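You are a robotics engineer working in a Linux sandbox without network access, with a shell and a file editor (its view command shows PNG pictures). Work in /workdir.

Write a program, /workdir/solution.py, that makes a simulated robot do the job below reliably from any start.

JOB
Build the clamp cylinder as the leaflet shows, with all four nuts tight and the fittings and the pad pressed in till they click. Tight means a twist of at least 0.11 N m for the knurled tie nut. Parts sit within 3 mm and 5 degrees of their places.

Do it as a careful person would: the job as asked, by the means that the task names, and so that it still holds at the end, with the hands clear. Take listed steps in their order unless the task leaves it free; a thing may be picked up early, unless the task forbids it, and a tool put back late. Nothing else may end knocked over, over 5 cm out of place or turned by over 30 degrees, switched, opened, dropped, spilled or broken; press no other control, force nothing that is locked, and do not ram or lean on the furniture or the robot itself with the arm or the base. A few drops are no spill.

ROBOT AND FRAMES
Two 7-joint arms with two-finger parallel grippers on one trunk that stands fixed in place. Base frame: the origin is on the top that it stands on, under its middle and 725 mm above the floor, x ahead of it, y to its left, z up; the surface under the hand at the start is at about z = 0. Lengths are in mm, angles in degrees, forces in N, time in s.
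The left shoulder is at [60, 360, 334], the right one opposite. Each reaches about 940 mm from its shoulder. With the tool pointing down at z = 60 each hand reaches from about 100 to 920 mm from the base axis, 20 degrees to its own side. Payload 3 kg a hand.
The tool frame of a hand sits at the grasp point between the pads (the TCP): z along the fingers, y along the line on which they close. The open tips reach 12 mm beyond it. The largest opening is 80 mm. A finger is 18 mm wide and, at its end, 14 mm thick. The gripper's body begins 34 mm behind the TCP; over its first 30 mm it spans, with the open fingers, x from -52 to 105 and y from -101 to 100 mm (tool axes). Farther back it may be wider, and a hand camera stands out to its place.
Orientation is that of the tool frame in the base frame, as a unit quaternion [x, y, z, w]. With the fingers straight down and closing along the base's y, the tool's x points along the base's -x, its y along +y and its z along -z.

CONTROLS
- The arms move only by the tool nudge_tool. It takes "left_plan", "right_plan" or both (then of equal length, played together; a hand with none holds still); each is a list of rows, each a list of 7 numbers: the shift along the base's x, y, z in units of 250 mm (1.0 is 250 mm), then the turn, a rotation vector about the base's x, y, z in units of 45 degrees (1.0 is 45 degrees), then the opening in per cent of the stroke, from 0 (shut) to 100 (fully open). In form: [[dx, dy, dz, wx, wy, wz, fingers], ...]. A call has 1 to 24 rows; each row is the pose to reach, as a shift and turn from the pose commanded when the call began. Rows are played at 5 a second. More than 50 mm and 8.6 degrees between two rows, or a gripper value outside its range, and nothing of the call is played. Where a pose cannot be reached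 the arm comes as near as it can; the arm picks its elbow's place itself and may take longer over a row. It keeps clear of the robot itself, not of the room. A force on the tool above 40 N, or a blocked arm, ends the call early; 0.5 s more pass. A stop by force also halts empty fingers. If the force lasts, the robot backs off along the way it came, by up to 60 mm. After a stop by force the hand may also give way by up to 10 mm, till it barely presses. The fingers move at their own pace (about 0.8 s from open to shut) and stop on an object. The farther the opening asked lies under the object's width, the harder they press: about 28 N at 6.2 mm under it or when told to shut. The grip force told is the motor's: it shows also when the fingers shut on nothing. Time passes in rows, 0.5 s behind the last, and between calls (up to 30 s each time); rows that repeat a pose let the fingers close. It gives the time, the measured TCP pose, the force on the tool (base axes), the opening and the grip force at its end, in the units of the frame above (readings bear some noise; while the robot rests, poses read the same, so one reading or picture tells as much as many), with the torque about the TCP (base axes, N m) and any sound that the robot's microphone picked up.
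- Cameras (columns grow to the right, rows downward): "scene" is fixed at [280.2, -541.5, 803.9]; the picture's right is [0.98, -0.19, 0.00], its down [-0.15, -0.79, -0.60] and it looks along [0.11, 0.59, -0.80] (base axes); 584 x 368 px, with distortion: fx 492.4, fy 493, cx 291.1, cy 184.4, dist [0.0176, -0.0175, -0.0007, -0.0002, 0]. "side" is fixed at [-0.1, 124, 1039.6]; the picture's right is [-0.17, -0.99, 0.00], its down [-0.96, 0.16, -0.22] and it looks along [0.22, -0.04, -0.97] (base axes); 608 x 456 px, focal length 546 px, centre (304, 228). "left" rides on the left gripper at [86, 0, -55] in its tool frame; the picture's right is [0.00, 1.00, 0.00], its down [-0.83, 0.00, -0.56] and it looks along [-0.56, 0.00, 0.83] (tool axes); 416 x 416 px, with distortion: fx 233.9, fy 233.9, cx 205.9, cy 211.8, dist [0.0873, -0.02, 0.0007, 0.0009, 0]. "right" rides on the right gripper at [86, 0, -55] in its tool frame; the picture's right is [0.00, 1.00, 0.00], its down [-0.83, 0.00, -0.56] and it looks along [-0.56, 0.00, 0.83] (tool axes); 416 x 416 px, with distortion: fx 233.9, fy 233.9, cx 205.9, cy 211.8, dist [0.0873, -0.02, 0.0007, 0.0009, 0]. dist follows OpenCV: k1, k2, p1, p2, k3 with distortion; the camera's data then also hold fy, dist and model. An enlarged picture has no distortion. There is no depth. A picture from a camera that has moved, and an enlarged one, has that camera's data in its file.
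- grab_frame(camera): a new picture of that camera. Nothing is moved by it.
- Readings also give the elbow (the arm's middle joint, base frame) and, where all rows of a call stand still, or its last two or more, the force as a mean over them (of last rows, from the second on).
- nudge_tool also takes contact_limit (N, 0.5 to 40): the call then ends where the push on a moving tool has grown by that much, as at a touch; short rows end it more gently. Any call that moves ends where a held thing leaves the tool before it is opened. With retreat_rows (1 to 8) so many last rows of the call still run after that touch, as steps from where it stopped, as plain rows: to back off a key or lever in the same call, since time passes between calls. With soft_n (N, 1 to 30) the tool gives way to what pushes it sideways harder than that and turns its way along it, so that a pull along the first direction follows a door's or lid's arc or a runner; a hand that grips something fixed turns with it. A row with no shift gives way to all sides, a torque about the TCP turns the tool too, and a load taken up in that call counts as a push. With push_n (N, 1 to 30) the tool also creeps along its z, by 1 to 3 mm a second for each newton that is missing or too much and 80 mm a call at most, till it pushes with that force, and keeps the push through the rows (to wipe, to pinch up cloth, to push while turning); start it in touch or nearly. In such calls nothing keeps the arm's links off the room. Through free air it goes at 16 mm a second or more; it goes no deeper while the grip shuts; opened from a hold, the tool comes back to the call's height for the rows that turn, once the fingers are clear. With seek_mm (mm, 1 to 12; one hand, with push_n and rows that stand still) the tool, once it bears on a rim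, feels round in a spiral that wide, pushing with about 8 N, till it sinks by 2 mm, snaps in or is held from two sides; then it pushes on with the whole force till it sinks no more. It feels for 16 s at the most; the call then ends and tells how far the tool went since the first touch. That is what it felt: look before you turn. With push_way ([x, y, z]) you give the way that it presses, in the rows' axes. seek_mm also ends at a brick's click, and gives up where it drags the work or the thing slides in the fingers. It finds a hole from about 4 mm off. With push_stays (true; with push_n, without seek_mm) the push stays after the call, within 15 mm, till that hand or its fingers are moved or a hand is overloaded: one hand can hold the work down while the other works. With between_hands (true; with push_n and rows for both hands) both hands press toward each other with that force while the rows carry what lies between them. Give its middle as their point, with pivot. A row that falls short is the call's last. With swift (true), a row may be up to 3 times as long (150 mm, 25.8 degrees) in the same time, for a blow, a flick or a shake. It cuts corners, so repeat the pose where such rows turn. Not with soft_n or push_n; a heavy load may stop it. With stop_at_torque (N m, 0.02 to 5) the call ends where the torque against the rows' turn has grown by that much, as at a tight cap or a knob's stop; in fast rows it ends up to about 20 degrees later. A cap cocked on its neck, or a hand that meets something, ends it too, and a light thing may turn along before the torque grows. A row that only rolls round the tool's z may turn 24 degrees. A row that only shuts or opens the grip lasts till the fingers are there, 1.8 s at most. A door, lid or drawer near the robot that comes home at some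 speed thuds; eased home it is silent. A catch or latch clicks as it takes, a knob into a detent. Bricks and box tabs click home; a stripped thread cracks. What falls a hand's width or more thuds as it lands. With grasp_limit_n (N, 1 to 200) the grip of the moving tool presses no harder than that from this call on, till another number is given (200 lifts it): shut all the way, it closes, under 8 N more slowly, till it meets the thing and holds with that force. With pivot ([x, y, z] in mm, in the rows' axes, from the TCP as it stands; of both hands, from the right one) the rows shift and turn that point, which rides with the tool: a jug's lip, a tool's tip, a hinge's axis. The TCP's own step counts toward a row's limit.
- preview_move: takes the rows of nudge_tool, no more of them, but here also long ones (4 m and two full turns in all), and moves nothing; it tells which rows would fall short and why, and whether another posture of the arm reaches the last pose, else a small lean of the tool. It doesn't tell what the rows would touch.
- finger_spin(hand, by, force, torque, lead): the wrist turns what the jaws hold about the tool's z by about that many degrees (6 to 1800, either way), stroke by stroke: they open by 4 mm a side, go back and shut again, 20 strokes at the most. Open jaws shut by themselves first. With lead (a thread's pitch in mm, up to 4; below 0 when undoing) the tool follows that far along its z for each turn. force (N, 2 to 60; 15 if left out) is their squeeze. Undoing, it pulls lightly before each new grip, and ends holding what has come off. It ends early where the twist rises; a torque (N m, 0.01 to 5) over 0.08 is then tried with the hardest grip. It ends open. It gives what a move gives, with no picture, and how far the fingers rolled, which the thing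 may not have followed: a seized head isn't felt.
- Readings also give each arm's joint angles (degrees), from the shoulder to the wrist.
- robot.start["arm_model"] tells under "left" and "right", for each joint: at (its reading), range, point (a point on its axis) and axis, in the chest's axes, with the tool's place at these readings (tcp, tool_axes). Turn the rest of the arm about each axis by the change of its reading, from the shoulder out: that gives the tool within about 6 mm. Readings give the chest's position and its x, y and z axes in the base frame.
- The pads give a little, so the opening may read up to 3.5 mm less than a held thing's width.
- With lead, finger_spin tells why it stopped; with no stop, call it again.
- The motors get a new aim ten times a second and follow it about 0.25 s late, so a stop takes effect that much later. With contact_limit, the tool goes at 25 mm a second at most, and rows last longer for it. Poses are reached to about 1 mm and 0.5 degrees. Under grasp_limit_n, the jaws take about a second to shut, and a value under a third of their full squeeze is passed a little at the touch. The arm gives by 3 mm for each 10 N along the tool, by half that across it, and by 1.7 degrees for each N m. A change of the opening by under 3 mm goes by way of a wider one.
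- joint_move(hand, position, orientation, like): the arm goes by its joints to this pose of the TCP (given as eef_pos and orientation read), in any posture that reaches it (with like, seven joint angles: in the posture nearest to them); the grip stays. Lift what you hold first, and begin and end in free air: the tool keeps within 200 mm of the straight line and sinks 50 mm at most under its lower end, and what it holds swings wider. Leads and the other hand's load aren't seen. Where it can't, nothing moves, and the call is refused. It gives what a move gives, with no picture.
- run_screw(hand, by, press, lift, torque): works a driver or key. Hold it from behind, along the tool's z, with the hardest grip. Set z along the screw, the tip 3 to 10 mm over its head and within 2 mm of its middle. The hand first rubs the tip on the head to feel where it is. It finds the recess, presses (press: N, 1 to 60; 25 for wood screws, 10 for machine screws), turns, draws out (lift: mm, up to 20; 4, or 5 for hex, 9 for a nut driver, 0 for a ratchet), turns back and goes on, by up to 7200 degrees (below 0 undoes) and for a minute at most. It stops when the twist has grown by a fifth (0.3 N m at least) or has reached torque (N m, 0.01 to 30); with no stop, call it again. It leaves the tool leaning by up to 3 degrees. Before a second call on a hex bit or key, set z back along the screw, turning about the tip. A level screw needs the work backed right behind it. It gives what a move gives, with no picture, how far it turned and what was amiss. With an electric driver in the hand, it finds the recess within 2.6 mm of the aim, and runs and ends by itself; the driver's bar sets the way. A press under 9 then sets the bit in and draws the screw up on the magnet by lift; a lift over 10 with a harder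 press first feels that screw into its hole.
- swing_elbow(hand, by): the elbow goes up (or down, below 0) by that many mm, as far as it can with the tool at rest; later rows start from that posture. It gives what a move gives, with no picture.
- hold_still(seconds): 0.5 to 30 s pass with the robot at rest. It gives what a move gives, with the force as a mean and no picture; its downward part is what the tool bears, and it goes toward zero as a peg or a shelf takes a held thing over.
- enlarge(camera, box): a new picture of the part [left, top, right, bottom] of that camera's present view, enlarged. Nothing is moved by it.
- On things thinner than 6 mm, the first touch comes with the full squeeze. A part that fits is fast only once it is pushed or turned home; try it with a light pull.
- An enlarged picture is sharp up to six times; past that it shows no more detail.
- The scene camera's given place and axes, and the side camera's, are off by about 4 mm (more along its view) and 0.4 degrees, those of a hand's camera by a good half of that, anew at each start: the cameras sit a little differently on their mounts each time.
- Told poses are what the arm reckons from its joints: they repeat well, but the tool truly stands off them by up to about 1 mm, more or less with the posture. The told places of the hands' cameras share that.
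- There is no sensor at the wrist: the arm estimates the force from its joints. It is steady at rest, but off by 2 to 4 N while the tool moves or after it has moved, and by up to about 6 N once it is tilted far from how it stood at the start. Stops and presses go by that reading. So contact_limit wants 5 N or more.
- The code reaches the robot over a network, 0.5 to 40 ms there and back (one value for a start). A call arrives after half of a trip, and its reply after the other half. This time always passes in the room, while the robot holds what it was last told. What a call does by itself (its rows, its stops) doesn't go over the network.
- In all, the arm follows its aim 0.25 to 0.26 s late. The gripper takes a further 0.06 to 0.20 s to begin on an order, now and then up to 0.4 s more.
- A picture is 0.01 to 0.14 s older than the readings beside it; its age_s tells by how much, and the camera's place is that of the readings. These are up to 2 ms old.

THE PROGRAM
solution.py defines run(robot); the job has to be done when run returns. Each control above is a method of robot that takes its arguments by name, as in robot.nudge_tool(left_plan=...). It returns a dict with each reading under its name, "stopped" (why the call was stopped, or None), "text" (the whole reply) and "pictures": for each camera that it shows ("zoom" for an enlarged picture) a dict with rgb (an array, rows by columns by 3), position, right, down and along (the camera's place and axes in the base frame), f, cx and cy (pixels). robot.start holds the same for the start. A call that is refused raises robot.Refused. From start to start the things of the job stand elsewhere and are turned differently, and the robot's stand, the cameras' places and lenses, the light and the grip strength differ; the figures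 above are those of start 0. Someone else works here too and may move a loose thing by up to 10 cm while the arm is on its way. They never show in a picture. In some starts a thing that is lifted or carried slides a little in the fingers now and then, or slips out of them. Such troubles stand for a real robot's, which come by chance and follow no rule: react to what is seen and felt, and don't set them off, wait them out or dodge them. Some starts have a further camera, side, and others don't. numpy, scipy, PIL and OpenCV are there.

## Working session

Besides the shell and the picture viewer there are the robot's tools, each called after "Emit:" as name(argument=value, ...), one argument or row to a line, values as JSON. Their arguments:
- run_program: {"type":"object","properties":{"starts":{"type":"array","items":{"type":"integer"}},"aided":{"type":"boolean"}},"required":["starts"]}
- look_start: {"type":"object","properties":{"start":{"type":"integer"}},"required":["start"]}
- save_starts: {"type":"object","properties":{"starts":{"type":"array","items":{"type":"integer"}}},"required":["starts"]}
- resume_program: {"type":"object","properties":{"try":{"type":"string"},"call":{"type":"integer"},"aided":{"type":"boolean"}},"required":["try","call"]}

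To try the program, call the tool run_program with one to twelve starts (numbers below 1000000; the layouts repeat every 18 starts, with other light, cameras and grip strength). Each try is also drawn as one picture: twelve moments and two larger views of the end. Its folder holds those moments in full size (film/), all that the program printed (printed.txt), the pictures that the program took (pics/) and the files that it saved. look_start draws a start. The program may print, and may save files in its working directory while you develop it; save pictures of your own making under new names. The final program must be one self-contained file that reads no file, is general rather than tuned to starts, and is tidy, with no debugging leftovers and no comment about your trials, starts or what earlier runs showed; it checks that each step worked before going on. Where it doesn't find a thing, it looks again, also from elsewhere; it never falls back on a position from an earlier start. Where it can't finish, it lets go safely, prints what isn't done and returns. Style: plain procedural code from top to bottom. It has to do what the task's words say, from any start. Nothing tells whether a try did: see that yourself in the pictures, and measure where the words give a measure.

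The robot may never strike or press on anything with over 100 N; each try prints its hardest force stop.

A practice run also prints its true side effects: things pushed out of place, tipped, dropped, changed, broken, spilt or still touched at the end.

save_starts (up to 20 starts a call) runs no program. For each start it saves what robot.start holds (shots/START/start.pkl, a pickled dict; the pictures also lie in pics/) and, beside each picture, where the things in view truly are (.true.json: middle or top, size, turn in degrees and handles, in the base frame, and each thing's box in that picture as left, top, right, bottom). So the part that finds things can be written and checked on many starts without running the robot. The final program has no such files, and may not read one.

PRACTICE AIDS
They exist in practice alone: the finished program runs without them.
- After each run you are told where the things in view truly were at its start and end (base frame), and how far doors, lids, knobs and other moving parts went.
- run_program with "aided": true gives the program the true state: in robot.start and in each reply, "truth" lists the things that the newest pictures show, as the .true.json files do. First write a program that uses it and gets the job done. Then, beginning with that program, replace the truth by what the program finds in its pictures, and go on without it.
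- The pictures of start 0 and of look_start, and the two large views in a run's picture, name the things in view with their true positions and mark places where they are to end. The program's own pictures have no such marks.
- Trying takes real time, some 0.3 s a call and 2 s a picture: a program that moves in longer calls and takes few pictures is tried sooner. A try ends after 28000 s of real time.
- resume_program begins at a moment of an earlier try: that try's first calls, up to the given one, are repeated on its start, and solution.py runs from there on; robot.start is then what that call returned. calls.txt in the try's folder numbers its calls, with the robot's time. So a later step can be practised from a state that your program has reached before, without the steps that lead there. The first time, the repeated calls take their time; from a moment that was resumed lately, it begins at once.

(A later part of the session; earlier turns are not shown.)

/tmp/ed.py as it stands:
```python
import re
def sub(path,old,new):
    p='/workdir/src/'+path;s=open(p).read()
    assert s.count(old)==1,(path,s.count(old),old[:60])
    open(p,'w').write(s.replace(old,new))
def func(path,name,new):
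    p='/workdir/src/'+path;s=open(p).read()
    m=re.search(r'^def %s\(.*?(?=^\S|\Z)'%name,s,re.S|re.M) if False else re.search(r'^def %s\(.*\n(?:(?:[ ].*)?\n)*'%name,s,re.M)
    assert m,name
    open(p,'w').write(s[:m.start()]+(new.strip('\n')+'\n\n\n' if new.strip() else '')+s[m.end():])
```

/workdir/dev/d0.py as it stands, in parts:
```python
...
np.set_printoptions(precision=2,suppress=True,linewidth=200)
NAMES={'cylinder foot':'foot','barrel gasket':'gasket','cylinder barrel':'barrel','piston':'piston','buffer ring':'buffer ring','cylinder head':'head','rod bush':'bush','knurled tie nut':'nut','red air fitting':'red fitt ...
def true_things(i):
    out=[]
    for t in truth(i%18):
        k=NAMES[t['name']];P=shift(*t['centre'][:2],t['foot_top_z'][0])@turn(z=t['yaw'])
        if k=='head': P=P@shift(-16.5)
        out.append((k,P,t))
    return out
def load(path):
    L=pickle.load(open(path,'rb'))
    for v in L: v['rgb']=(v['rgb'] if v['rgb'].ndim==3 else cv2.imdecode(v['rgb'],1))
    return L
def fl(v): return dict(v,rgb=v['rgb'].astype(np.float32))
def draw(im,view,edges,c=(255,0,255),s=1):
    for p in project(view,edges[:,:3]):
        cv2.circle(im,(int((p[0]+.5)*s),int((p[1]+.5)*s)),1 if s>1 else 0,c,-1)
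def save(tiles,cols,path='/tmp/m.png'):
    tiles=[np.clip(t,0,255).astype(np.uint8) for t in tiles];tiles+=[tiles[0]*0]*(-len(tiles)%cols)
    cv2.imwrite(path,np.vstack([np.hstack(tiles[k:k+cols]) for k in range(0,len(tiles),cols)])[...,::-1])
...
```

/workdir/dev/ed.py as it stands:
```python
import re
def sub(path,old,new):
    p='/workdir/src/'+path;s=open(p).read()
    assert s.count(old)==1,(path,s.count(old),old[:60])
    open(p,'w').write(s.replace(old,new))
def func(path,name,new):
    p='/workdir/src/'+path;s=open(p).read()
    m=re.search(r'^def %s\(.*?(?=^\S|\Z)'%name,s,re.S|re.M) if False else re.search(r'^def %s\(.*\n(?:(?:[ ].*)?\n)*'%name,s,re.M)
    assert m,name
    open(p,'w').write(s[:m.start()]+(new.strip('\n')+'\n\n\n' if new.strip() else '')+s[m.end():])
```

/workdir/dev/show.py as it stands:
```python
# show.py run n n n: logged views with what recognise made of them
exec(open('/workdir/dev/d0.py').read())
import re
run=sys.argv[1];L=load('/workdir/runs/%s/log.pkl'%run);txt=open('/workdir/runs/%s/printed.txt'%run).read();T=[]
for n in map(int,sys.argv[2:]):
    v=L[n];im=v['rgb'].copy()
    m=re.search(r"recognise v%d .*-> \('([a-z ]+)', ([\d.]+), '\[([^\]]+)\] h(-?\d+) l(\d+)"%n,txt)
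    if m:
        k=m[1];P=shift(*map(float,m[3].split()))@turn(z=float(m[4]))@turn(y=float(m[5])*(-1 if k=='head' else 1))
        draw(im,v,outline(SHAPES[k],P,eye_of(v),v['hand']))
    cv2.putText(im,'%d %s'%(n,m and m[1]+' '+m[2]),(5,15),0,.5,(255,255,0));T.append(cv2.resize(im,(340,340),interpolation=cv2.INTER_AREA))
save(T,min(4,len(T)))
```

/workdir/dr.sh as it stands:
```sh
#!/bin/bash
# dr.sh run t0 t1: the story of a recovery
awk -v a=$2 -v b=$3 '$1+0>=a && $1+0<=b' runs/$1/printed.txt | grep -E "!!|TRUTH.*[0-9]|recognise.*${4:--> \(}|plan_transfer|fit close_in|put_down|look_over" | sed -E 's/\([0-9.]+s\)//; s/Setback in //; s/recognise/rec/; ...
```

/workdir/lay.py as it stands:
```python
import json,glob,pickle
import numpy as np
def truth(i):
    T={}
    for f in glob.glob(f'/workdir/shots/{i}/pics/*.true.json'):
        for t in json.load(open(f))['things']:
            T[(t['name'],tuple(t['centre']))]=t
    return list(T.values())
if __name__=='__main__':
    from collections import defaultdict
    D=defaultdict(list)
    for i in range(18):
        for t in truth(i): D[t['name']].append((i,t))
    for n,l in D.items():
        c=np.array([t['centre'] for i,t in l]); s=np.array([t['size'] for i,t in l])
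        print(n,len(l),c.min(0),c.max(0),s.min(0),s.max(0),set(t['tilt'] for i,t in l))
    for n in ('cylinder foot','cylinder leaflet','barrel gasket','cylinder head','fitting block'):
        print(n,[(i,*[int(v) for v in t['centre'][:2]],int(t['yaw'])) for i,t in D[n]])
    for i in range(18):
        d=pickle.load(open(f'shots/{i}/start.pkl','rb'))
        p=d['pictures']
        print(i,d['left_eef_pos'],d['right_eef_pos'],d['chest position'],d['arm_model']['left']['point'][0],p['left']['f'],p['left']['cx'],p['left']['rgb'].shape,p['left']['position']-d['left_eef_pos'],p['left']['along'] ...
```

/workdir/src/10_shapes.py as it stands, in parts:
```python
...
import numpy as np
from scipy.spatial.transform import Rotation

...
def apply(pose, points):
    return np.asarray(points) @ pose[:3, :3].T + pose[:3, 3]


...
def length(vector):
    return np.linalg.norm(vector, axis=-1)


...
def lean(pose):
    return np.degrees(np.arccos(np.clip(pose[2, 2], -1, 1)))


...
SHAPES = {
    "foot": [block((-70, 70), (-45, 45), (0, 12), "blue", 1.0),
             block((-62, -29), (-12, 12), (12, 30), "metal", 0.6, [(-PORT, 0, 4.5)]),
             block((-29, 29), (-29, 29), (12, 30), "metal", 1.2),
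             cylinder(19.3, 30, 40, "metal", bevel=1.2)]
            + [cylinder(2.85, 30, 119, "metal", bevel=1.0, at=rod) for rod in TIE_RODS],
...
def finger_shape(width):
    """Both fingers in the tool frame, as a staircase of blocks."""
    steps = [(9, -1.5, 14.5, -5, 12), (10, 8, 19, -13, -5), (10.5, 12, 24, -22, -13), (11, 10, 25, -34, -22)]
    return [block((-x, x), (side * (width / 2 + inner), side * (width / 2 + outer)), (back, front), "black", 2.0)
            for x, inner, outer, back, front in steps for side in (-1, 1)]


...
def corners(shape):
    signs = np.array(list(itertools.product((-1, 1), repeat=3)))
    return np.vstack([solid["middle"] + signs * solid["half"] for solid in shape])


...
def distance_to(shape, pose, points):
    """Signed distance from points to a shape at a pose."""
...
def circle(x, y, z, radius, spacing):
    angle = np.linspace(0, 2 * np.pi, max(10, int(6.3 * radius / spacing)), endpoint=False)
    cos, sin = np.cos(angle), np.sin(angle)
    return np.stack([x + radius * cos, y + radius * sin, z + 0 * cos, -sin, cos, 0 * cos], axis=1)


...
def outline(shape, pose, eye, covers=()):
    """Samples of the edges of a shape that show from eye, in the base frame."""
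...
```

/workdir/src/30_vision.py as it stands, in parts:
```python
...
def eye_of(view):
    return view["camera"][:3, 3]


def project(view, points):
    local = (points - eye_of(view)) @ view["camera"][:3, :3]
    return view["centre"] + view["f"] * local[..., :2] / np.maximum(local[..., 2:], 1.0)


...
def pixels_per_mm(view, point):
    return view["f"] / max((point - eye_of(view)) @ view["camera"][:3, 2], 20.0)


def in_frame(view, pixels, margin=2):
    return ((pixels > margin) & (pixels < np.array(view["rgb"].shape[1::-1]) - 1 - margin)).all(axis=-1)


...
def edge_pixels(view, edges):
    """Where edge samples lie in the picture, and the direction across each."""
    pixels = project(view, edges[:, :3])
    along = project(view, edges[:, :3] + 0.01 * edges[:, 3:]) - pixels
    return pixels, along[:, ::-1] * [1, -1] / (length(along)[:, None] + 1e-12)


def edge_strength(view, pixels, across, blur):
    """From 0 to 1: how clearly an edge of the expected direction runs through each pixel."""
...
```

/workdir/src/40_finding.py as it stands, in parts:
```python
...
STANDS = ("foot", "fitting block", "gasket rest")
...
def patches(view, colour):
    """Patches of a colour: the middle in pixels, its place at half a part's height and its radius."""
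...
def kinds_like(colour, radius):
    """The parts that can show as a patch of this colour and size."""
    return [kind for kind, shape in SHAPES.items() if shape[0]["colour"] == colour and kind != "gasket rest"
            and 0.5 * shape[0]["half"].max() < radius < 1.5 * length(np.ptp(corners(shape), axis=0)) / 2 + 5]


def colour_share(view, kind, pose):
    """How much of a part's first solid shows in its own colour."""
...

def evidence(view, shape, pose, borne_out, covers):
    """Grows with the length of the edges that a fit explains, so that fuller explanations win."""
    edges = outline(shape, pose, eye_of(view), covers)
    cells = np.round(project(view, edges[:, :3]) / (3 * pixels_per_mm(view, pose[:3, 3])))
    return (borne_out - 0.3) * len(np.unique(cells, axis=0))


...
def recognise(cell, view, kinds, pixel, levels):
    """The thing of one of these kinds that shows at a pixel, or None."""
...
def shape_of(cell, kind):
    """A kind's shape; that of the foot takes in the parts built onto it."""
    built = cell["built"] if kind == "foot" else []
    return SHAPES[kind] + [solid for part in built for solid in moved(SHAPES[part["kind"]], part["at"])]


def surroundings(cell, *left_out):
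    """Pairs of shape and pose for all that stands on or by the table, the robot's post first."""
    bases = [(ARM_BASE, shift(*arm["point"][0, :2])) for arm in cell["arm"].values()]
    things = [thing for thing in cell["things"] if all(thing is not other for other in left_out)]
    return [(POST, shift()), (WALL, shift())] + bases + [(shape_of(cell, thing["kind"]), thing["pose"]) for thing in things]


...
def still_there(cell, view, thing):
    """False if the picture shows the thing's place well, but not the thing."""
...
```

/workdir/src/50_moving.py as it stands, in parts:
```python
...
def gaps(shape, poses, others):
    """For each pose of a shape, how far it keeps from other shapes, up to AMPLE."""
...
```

```bash
cd /workdir && awk '$1>=622 && $1<=740' runs/030_start24/printed.txt | grep -E "forget|red fit" | grep -v TRUTH | cut -c1-110 | head; ./dr.sh 030_start24 760 880 "pad" | grep -v look_over | head -24; ./dr.sh 030_start35 495 560 "-> \('nut" | grep -v look_over | head -20;  python3 dev/show.py 030_start24 239 240 244 250
```

```text
 622.1   recognise v244 ['red fitting'] [0] -> None (1.6s)
 632.7   forget nut (0.0s)
 632.7   recognise v250 ['red fitting'] [0] -> ('red fitting', 0.47, '[401.5  59.2   7.6] h40 l90') (0.9s)
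 645.7   forget blue fitting (0.0s)
 725.8   forget red fitting (0.0s)
 737.2   recognise v268 ['red fitting'] [np.float64(109.80000000000001)] -> None (1.8s)
 737.2 !! NotDone in find: the red fitting is nowhere to be seen
 772.6 plan None 
 772.6 !! make_handy: no hand can take the part where it lies
 777.7 TRUTH pad [([439.0, 34.0, 9.0], 38.0, 0)]
 789.2 rec v286 ['pad'] [np.float64(30.0)] -> None 
 789.2 rec v287 ['pad'] [0] -> None 
 789.2 rec v288 ['nut', 'pad'] [0] -> ('pad', 0.66, '[438.1 34. 0. ] h-0 l0') 
 789.2 rec v289 ['pad'] [0, np.float64(12.0)] -> None 
 789.2 rec v290 ['pad'] [np.float64(109.80000000000001)] -> ('pad', 0.48, '[197.4 66.2 109.8] h-0 l0') 
 789.2 TRUTH pad [([439.0, 34.0, 9.0], 38.0, 0)]
 789.2 plan ('left', 19, 'tilt 12', '[438.1 34. 0. ] h-0 l0') 
 800.1 rec v292 ['nut', 'pad'] [0] -> None 
 800.1 fit close_in v293 0.40 [ 0.1 1.1 0. 0. 0. -0.1]
 802.8 fit close_in v294 0.59 [-0.5 0.4 0. 0. 0. 1.3]
 808.9 !! travel: DROP from 109
 810.0 plan ('right', 59, 'tilt 52', '[197.4 66.2 109.8] h-0 l0') 
 826.8 fit close_in v297 0.53 [-3.9 -5. 0. 0. 0. -0. ]
 826.8 !! close_in: something is in the hand's way
 828.6 rec v299 ['nut', 'pad'] [0] -> ('pad', 0.59, '[442.8 35. 12.6] h177 l90') 
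 828.6 rec v300 ['pad'] [np.float64(109.80000000000001)] -> ('pad', 0.57, '[193.9 60.3 127.4] h0 l180') 
 828.6 rec v301 ['nut', 'pad'] [0] -> None 
 828.6 rec v302 ['pad'] [np.float64(2.0), np.float64(12.0)] -> None 
 828.6 rec v303 ['pad'] [np.float64(109.80000000000001)] -> None 
 828.6 TRUTH pad [([438.0, 35.0, 9.0], 38.0, 0)]
 828.6 plan None 
 495.2 fit close_in v184 0.62 [1. 1.4 0. 0. 0. 0.1]
 496.7 fit close_in v185 0.61 [ 0.6 -0.6 0. 0. 0. -0.1]
 501.8 !! travel: DROP from 86
 502.9 plan ('right', 23, 'tilt 42', '[128.9 212.3 0. ] h-0 l0') 
 508.2 fit close_in v188 0.47 [0.5 1.9 0. 0. 0. 0.1]
 509.7 fit close_in v189 0.03 [ 3.5 -3. 0. 0. 0. -0. ]
 509.7 TRUTH nut [([272.0, 24.0, 7.0], -21.0, 0), ([549.0, 209.0, 7.0], 104.0, 0), ([206.0, 198.0, 7.0], -131.0, 0), ([517.0, 111.0, 7.0], -38.0, 0)]
 509.7 !! close_in: the part is no longer where it was seen
 511.3 plan ('right', 13, 'tilt 0', '[516.9 108.5 0. ] h-0 l0') 
 516.1 fit close_in v194 0.59 [ 0.7 2.3 0. 0. 0. -0.1]
 519.8 fit close_in v195 0.60 [-1.1 -0.2 0. 0. 0. 0. ]
 533.8 plan ('right', 13, 'tilt 0', '[549.4 207.4 0. ] h-0 l0') 
 536.9 fit close_in v203 0.60 [0.8 0.6 0. 0. 0. 0.2]
 538.4 fit close_in v204 0.59 [-0.3 -0.1 0. 0. 0. -0. ]
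 544.4 !! travel: DROP from 162
 545.5 plan None 
 545.5 plan ('right', 27, 'tilt 41', '[ 556.6 -131.4 7.6] h109 l90') 
 552.2 fit close_in v207 0.01 [-10.7 -11.6 0. 0. 0. -0. ]
 552.2 TRUTH nut [([272.0, 24.0, 7.0], -21.0, 0), ([562.0, 212.0, 7.0], 103.0, 0), ([206.0, 198.0, 7.0], -131.0, 0), ([405.0, 217.0, 123.0], -23.0, 0)
 552.2 !! close_in: the part is no longer where it was seen
```

View /tmp/m.png

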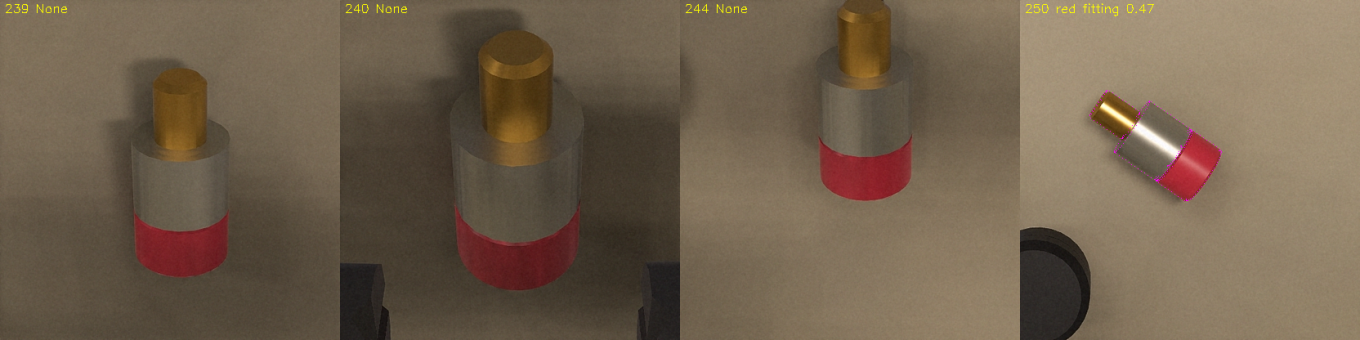

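```bash
cd /workdir && cat > /tmp/a.py <<'E'
exec(open('/workdir/dev/d0.py').read())
T=[]
for r in sorted(glob.glob('runs/030*/log.pkl')):
    base=pickle.load(open(glob.glob(r[:-7]+'cell_*')[0],'rb'))
    for v in load(r):
        if v['by'][-1]!='scan': continue
        cell=dict(base,things=v['things'],built=v['built']);w=fl(v)
        if w['table'] is None: continue
        for t in v['things']:
            s=t['pose'][:3,3]
            if t['kind'] in('leaflet','gasket rest') or not(length(s[:2]-eye_of(w)[:2])<1.5*eye_of(w)[2]): continue
            if (t['support']>0.58 and lean(t['pose'])<10 or 'fitting' in t['kind']) and not still_there(cell,w,t):
                im=v['rgb'].copy();px=project(w,apply(t['pose'],SHAPES[t['kind']][0]['middle']));R=70 if t['kind'] in STANDS else 24
                im=cv2.getRectSubPix(im,(2*R,2*R),tuple(map(float,px)));im=cv2.resize(im,(192,192),interpolation=cv2.INTER_CUBIC)
                for p in project(w,outline(SHAPES[t['kind']],t['pose'],eye_of(w))[::3,:3]): cv2.circle(im,tuple(((p-px+R)*96/R).astype(int)),0,(255,0,255),-1)
                cv2.putText(im,'%s v%d %s'%(r[14:16],v['n'],t['kind'][:9]),(2,12),0,.45,(255,255,0));T.append(im)
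print(len(T));save(T[:28],7)
E
python3 /tmp/a.py
```

```text
33
```

View /tmp/m.png

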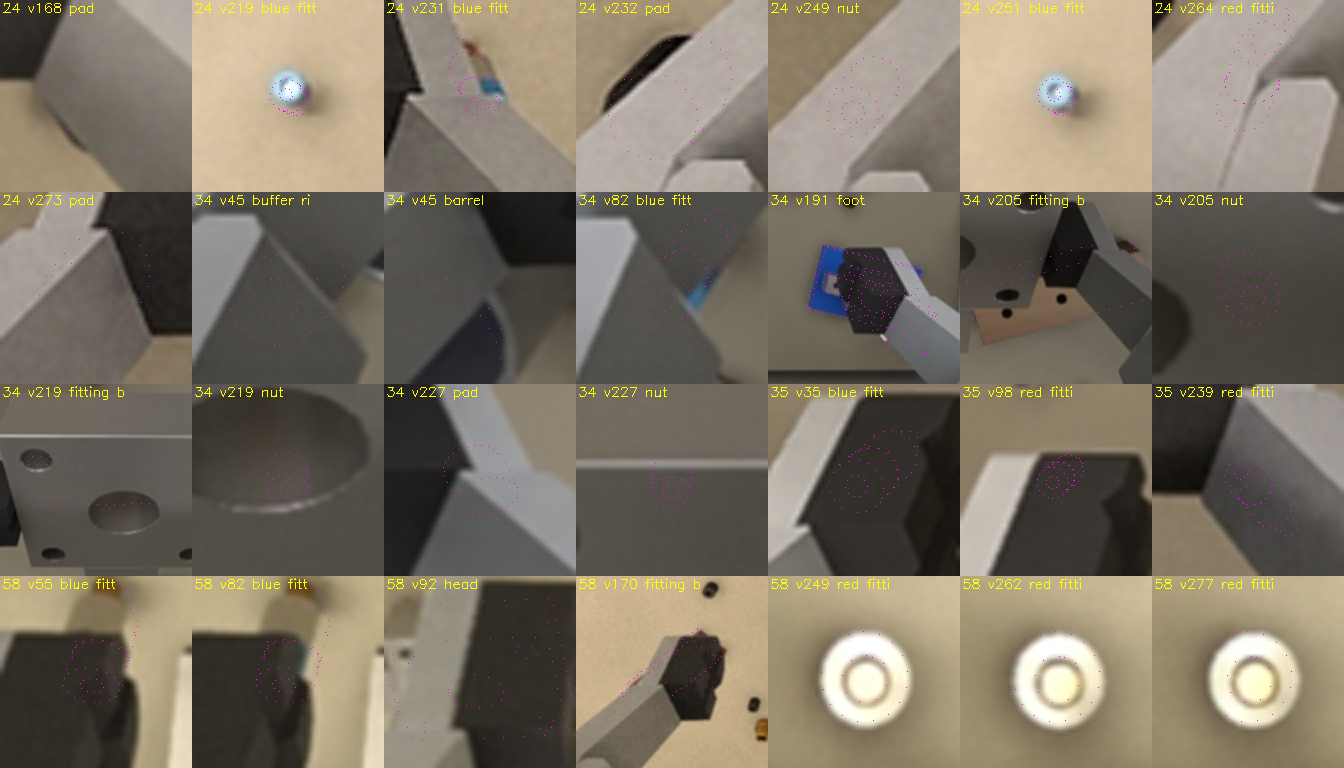

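```bash
cd /workdir && cat > /tmp/e.py <<'E'
exec(open('/workdir/dev/ed.py').read())
func('10_shapes.py','in_sight','''
def in_sight(points, eye, covers):
    """Which points no cover, a pair of shape and pose, hides from eye."""
    rays = eye - points
    far = length(rays)[:, None]
    reach = np.r_[1.0, 2.0, 3.2, 4.5, 6.0, np.arange(8.0, far.max() - 30, max(3.0, far.max() / 80))]
    samples = points[:, None] + (np.minimum(reach, far - 30) / far)[..., None] * rays[:, None]
    seen = np.ones(len(points), bool)
    for shape, pose in covers:
        depth = distance_to(shape, pose, samples[seen])
        seen[seen] = (depth > np.where(reach < 7, -0.65, 0.0)).all(axis=1)
    return seen
''')
E
python3 /tmp/e.py; cat > /tmp/a.py <<'E'
exec(open('/workdir/dev/d0.py').read())
L=load('runs/030_start24/log.pkl');T=[]
W=[v for v in L if v['by'][-1]=='scan']
for v in (W[1],L[249],L[168]):
    im=v['rgb'].copy();px=np.array(list(itertools.product(range(2,416,5),repeat=2)),float)
    rays=np.c_[(px-v['centre'])/v['f'],np.ones(len(px))]@v['camera'][:3,:3].T
    s=in_sight(eye_of(v)+300*rays/length(rays)[:,None],eye_of(v),v['hand'])
    for p in px[~s].astype(int): im[p[1],p[0]]=(255,0,255)
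    T.append(im)
save(T,3)
E
python3 /tmp/a.py
```

```text
(no output)
```

View /tmp/m.png

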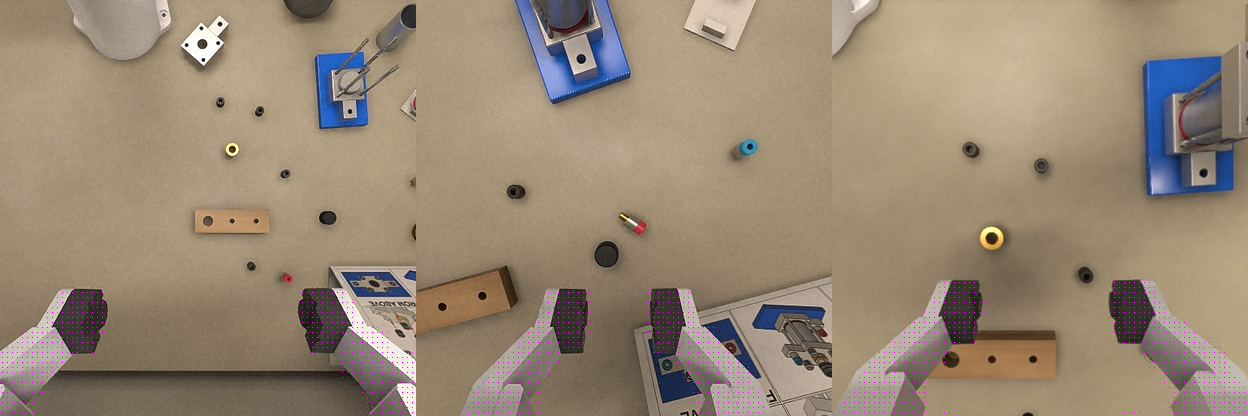

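```bash
cd /workdir && cp -r src /tmp/src_bak_b && cat > /tmp/e.py <<'E'
exec(open('/workdir/dev/ed.py').read())
sub('10_shapes.py','(10.5, 12, 24, -22, -13), (11, 10, 25, -34, -22)]','(10.5, 12, 29, -22, -13), (11, 10, 34, -34, -22)]')
func('30_vision.py','support','''
def edge_lengths(view, edges):
    """How many mm of line in the picture each edge sample stands for."""
    places = project(view, edges[:, :3]) / pixels_per_mm(view, edges[0, :3])
    return 1 / np.maximum((4 - distance_matrix(places, places)) / 16, 0).sum(axis=1)


def support(view, edges):
    """From 0 to 1: how well the picture bears these edges out."""
    if len(edges) < 8:
        return 0.0
    (pixels, across), lengths = edge_pixels(view, edges), edge_lengths(view, edges)
    strength = edge_strength(view, pixels[None], across, max(1.0, 0.2 * pixels_per_mm(view, edges[0, :3])))[0]
    return float(strength @ lengths / max(in_frame(view, pixels) @ lengths, 0.7 * lengths.sum()))
''')
sub('30_vision.py','distance_matrix(','cdist(')
sub('10_shapes.py','from scipy.spatial.transform','from scipy.spatial.distance import cdist\nfrom scipy.spatial.transform')
func('40_finding.py','evidence','''
def evidence(view, shape, pose, borne_out, covers):
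    """Grows with the length of the edges that a fit explains, so that fuller explanations win."""
    return (borne_out - 0.3) * edge_lengths(view, outline(shape, pose, eye_of(view), covers)).sum()
''')
E
python3 /tmp/e.py
cat > dev/mkset.py <<'E'
# collects the zoomed looks of logged runs, with what is truly there
exec(open('/workdir/dev/d0.py').read())
import re
S=[]
for r in sorted(sum((glob.glob('/workdir/runs/%s*/log.pkl'%p) for p in sys.argv[1:]),[])):
    run=r.split('/')[-2];st=int(run.split('start')[1]);txt=open(r[:-7]+'printed.txt').read();L=load(r)
    arm=pickle.load(open(glob.glob(r[:-7]+'cell_*')[0],'rb'))['arm']
    tr=[(k,np.array(t['centre'])) for k,P,t in true_things(st)]
    for m in re.finditer(r'TRUTH ([a-z ]+) (\[.*)',txt): tr+=[(m[1],np.array(c)) for c,_,_ in eval(m[2])]
    for m in re.finditer(r"recognise v(\d+) (\[[^\]]*\]) (\[.*\] )?-> (.*) \(",txt):
        n=int(m[1]);v=L[n];kinds=eval(m[2]);w=fl([u for u in L[:n] if u['by'][-1]=='scan'][-1]);w['table']=v['table']
        ps=[project(v,s) for _,s,rad in patches(w,SHAPES[kinds[0]][0]['colour']) if set(kinds)<=set(kinds_like(SHAPES[kinds[0]][0]['colour'],rad))]
        if not ps: continue
        px=min(ps,key=lambda p:length(p-207.5))
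        S.append(dict(run=run,n=n,view={k:x for k,x in v.items() if not isinstance(k,tuple)},kinds=kinds,px=px,levels=eval(m[3]) if m[3] else [12 if kinds==['gasket'] else 0],old=eval(m[4]),truth=tr,arm=arm))
pickle.dump(S,open('/tmp/set.pkl','wb'));print(len(S),sum(s['old'] is not None for s in S))
E
python3 dev/mkset.py 029 030
cat > dev/t9.py <<'E'
exec(open('/workdir/dev/d0.py').read())
import collections,multiprocessing
S=pickle.load(open('/tmp/set.pkl','rb'))
WELL_SEEN=0.33
def one(i):
    s=S[i];v=fl(s['view']);cell={'things':v['things'],'built':v['built'],'arm':s['arm'],'held':{}}
    t=recognise(cell,v,s['kinds'],s['px'],s['levels'])
    if not t: return None
    c=apply(t['pose'],corners(SHAPES[t['kind']]));c=(c.min(0)+c.max(0))/2
    t['true']=any(k==t['kind'] and length((c-p)[:2])<(14 if k=='head' else 8) and abs(c[2]-p[2])<3 for k,p in s['truth'])
    t['gap']=gaps(SHAPES[t['kind']],[t['pose']],[(shape_of(cell,u['kind']),u['pose']) for u in cell['things']]+surroundings(dict(cell,things=[])))[0]
    t['colour']=colour_share(v,t['kind'],t['pose'])
    return t
if __name__=='__main__':
    cv2.setNumThreads(1)
    R=multiprocessing.Pool(2).map(one,range(len(S)),8);pickle.dump(R,open('/tmp/res.pkl','wb'))
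    D=collections.defaultdict(list)
    for i,t in enumerate(R):
        if t: D[t['kind'],round(lean(t['pose'])),t['true']].append((t['support'],i,t['gap'],t['colour']))
    for k in sorted(D):
        a=sorted(D[k],reverse=not k[2])
        print(k,len(a),'med %.2f'%np.median([x[0] for x in a]),' '.join('%.2f#%d'%x[:2]+('' if k[2] else '/g%.0f/c%.1f'%x[2:]) for x in a[:4]))
E
time OMP_NUM_THREADS=1 timeout 570 python3 dev/t9.py
```

```text
661 249
('barrel', 0, False) 1 med 0.33 0.33#547/g-2/c1.0
('barrel', 0, True) 16 med 0.76 0.56#97 0.63#551 0.64#541 0.71#209
('barrel', 90, False) 9 med 0.42 0.59#544/g-5/c1.0 0.53#418/g30/c1.0 0.51#457/g-5/c1.0 0.45#540/g-5/c1.0
('blue fitting', 0, False) 1 med 0.63 0.63#502/g30/c1.0
('blue fitting', 0, True) 17 med 0.75 0.59#38 0.71#138 0.73#276 0.73#116
('blue fitting', 90, False) 2 med 0.57 0.59#650/g30/c0.5 0.56#501/g30/c0.5
('blue fitting', 90, True) 4 med 0.59 0.52#498 0.53#491 0.65#648 0.65#500
('buffer ring', 0, False) 1 med 0.84 0.84#101/g-0/c1.0
('buffer ring', 0, True) 13 med 0.83 0.74#342 0.82#557 0.82#556 0.82#215
('buffer ring', 90, False) 1 med 0.39 0.39#341/g-2/c0.9
('bush', 0, False) 1 med 0.66 0.66#584/g30/c1.0
('bush', 0, True) 11 med 0.73 0.58#112 0.59#139 0.63#393 0.71#24
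('bush', 74, False) 1 med 0.63 0.63#581/g30/c1.0
('bush', 180, True) 1 med 0.54 0.54#563
('fitting block', 0, False) 2 med 0.60 0.73#389/g30/c1.0 0.46#43/g30/c0.9
('fitting block', 0, True) 9 med 0.75 0.71#136 0.72#386 0.74#273 0.75#377
('foot', 0, False) 3 med 0.73 0.80#68/g30/c0.6 0.73#536/g30/c0.6 0.65#94/g30/c0.6
('foot', 0, True) 10 med 0.77 0.45#42 0.59#383 0.60#376 0.69#299
('gasket', 0, False) 1 med 0.50 0.50#304/g2/c1.0
('gasket', 0, True) 17 med 0.82 0.75#303 0.76#301 0.76#320 0.77#318
('head', 0, False) 1 med 0.33 0.33#466/g-8/c1.0
('head', 0, True) 13 med 0.86 0.66#49 0.80#140 0.81#558 0.84#395
('head', 90, False) 6 med 0.41 0.44#433/g30/c1.0 0.42#442/g30/c1.0 0.42#440/g30/c1.0 0.40#333/g30/c1.0
('nut', 0, False) 11 med 0.44 0.73#230/g30/c1.0 0.70#593/g30/c1.0 0.58#615/g30/c0.3 0.56#624/g30/c0.3
('nut', 0, True) 39 med 0.72 0.52#482 0.56#92 0.57#235 0.59#405
('nut', 90, False) 11 med 0.43 0.80#590/g30/c1.0 0.59#177/g30/c0.6 0.57#184/g30/c0.7 0.50#176/g21/c0.6
('pad', 0, True) 15 med 0.65 0.36#242 0.48#270 0.49#504 0.59#246
('pad', 90, False) 15 med 0.41 0.66#511/g-4/c0.3 0.44#102/g24/c0.5 0.44#507/g0/c0.3 0.44#632/g22/c0.5
('pad', 180, False) 1 med 0.57 0.57#263/g-8/c0.2
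('piston', 0, True) 12 med 0.68 0.54#75 0.56#212 0.59#517 0.65#339
('piston', 99, False) 1 med 0.38 0.38#163/g15/c0.3
('red fitting', 0, False) 4 med 0.67 0.81#147/g30/c1.0 0.71#489/g30/c1.0 0.62#488/g30/c1.0 0.59#39/g30/c1.0
('red fitting', 0, True) 8 med 0.74 0.48#472 0.70#406 0.73#137 0.74#73
('red fitting', 90, False) 4 med 0.51 0.58#34/g30/c1.0 0.54#487/g30/c0.3 0.48#29/g30/c0.8 0.48#31/g30/c0.9
('red fitting', 90, True) 7 med 0.54 0.48#243 0.53#234 0.54#17 0.54#248
('red fitting', 180, True) 7 med 0.74 0.73#643 0.74#591 0.74#608 0.74#616
real	6m37.675s
user	12m56.425s
sys	0m10.077s
```

```bash
cd /workdir && cat > dev/show2.py <<'E'
exec(open('/workdir/dev/d0.py').read())
S=pickle.load(open('/tmp/set.pkl','rb'));R=pickle.load(open('/tmp/res.pkl','rb'));T=[]
for i in map(int,sys.argv[1:]):
    v=S[i]['view'];t=R[i];im=cv2.resize(v['rgb'],(208,208),interpolation=cv2.INTER_AREA)
    if t: draw(im,v,outline(SHAPES[t['kind']],t['pose'],eye_of(v),v['hand'])[::2],s=.5)
    cv2.putText(im,'%d %s'%(i,t and '%s %.0f %.2f'%(t['kind'][:6],lean(t['pose']),t['support'])),(2,12),0,.45,(255,255,0));T.append(im)
save(T,7)
E
python3 dev/show2.py 544 418 502 650 501 584 581 389 43 304 230 593 615 624 590 177 184 176 511 263 489 488 487 242 472 563 433 270
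```

```text
(no output)
```

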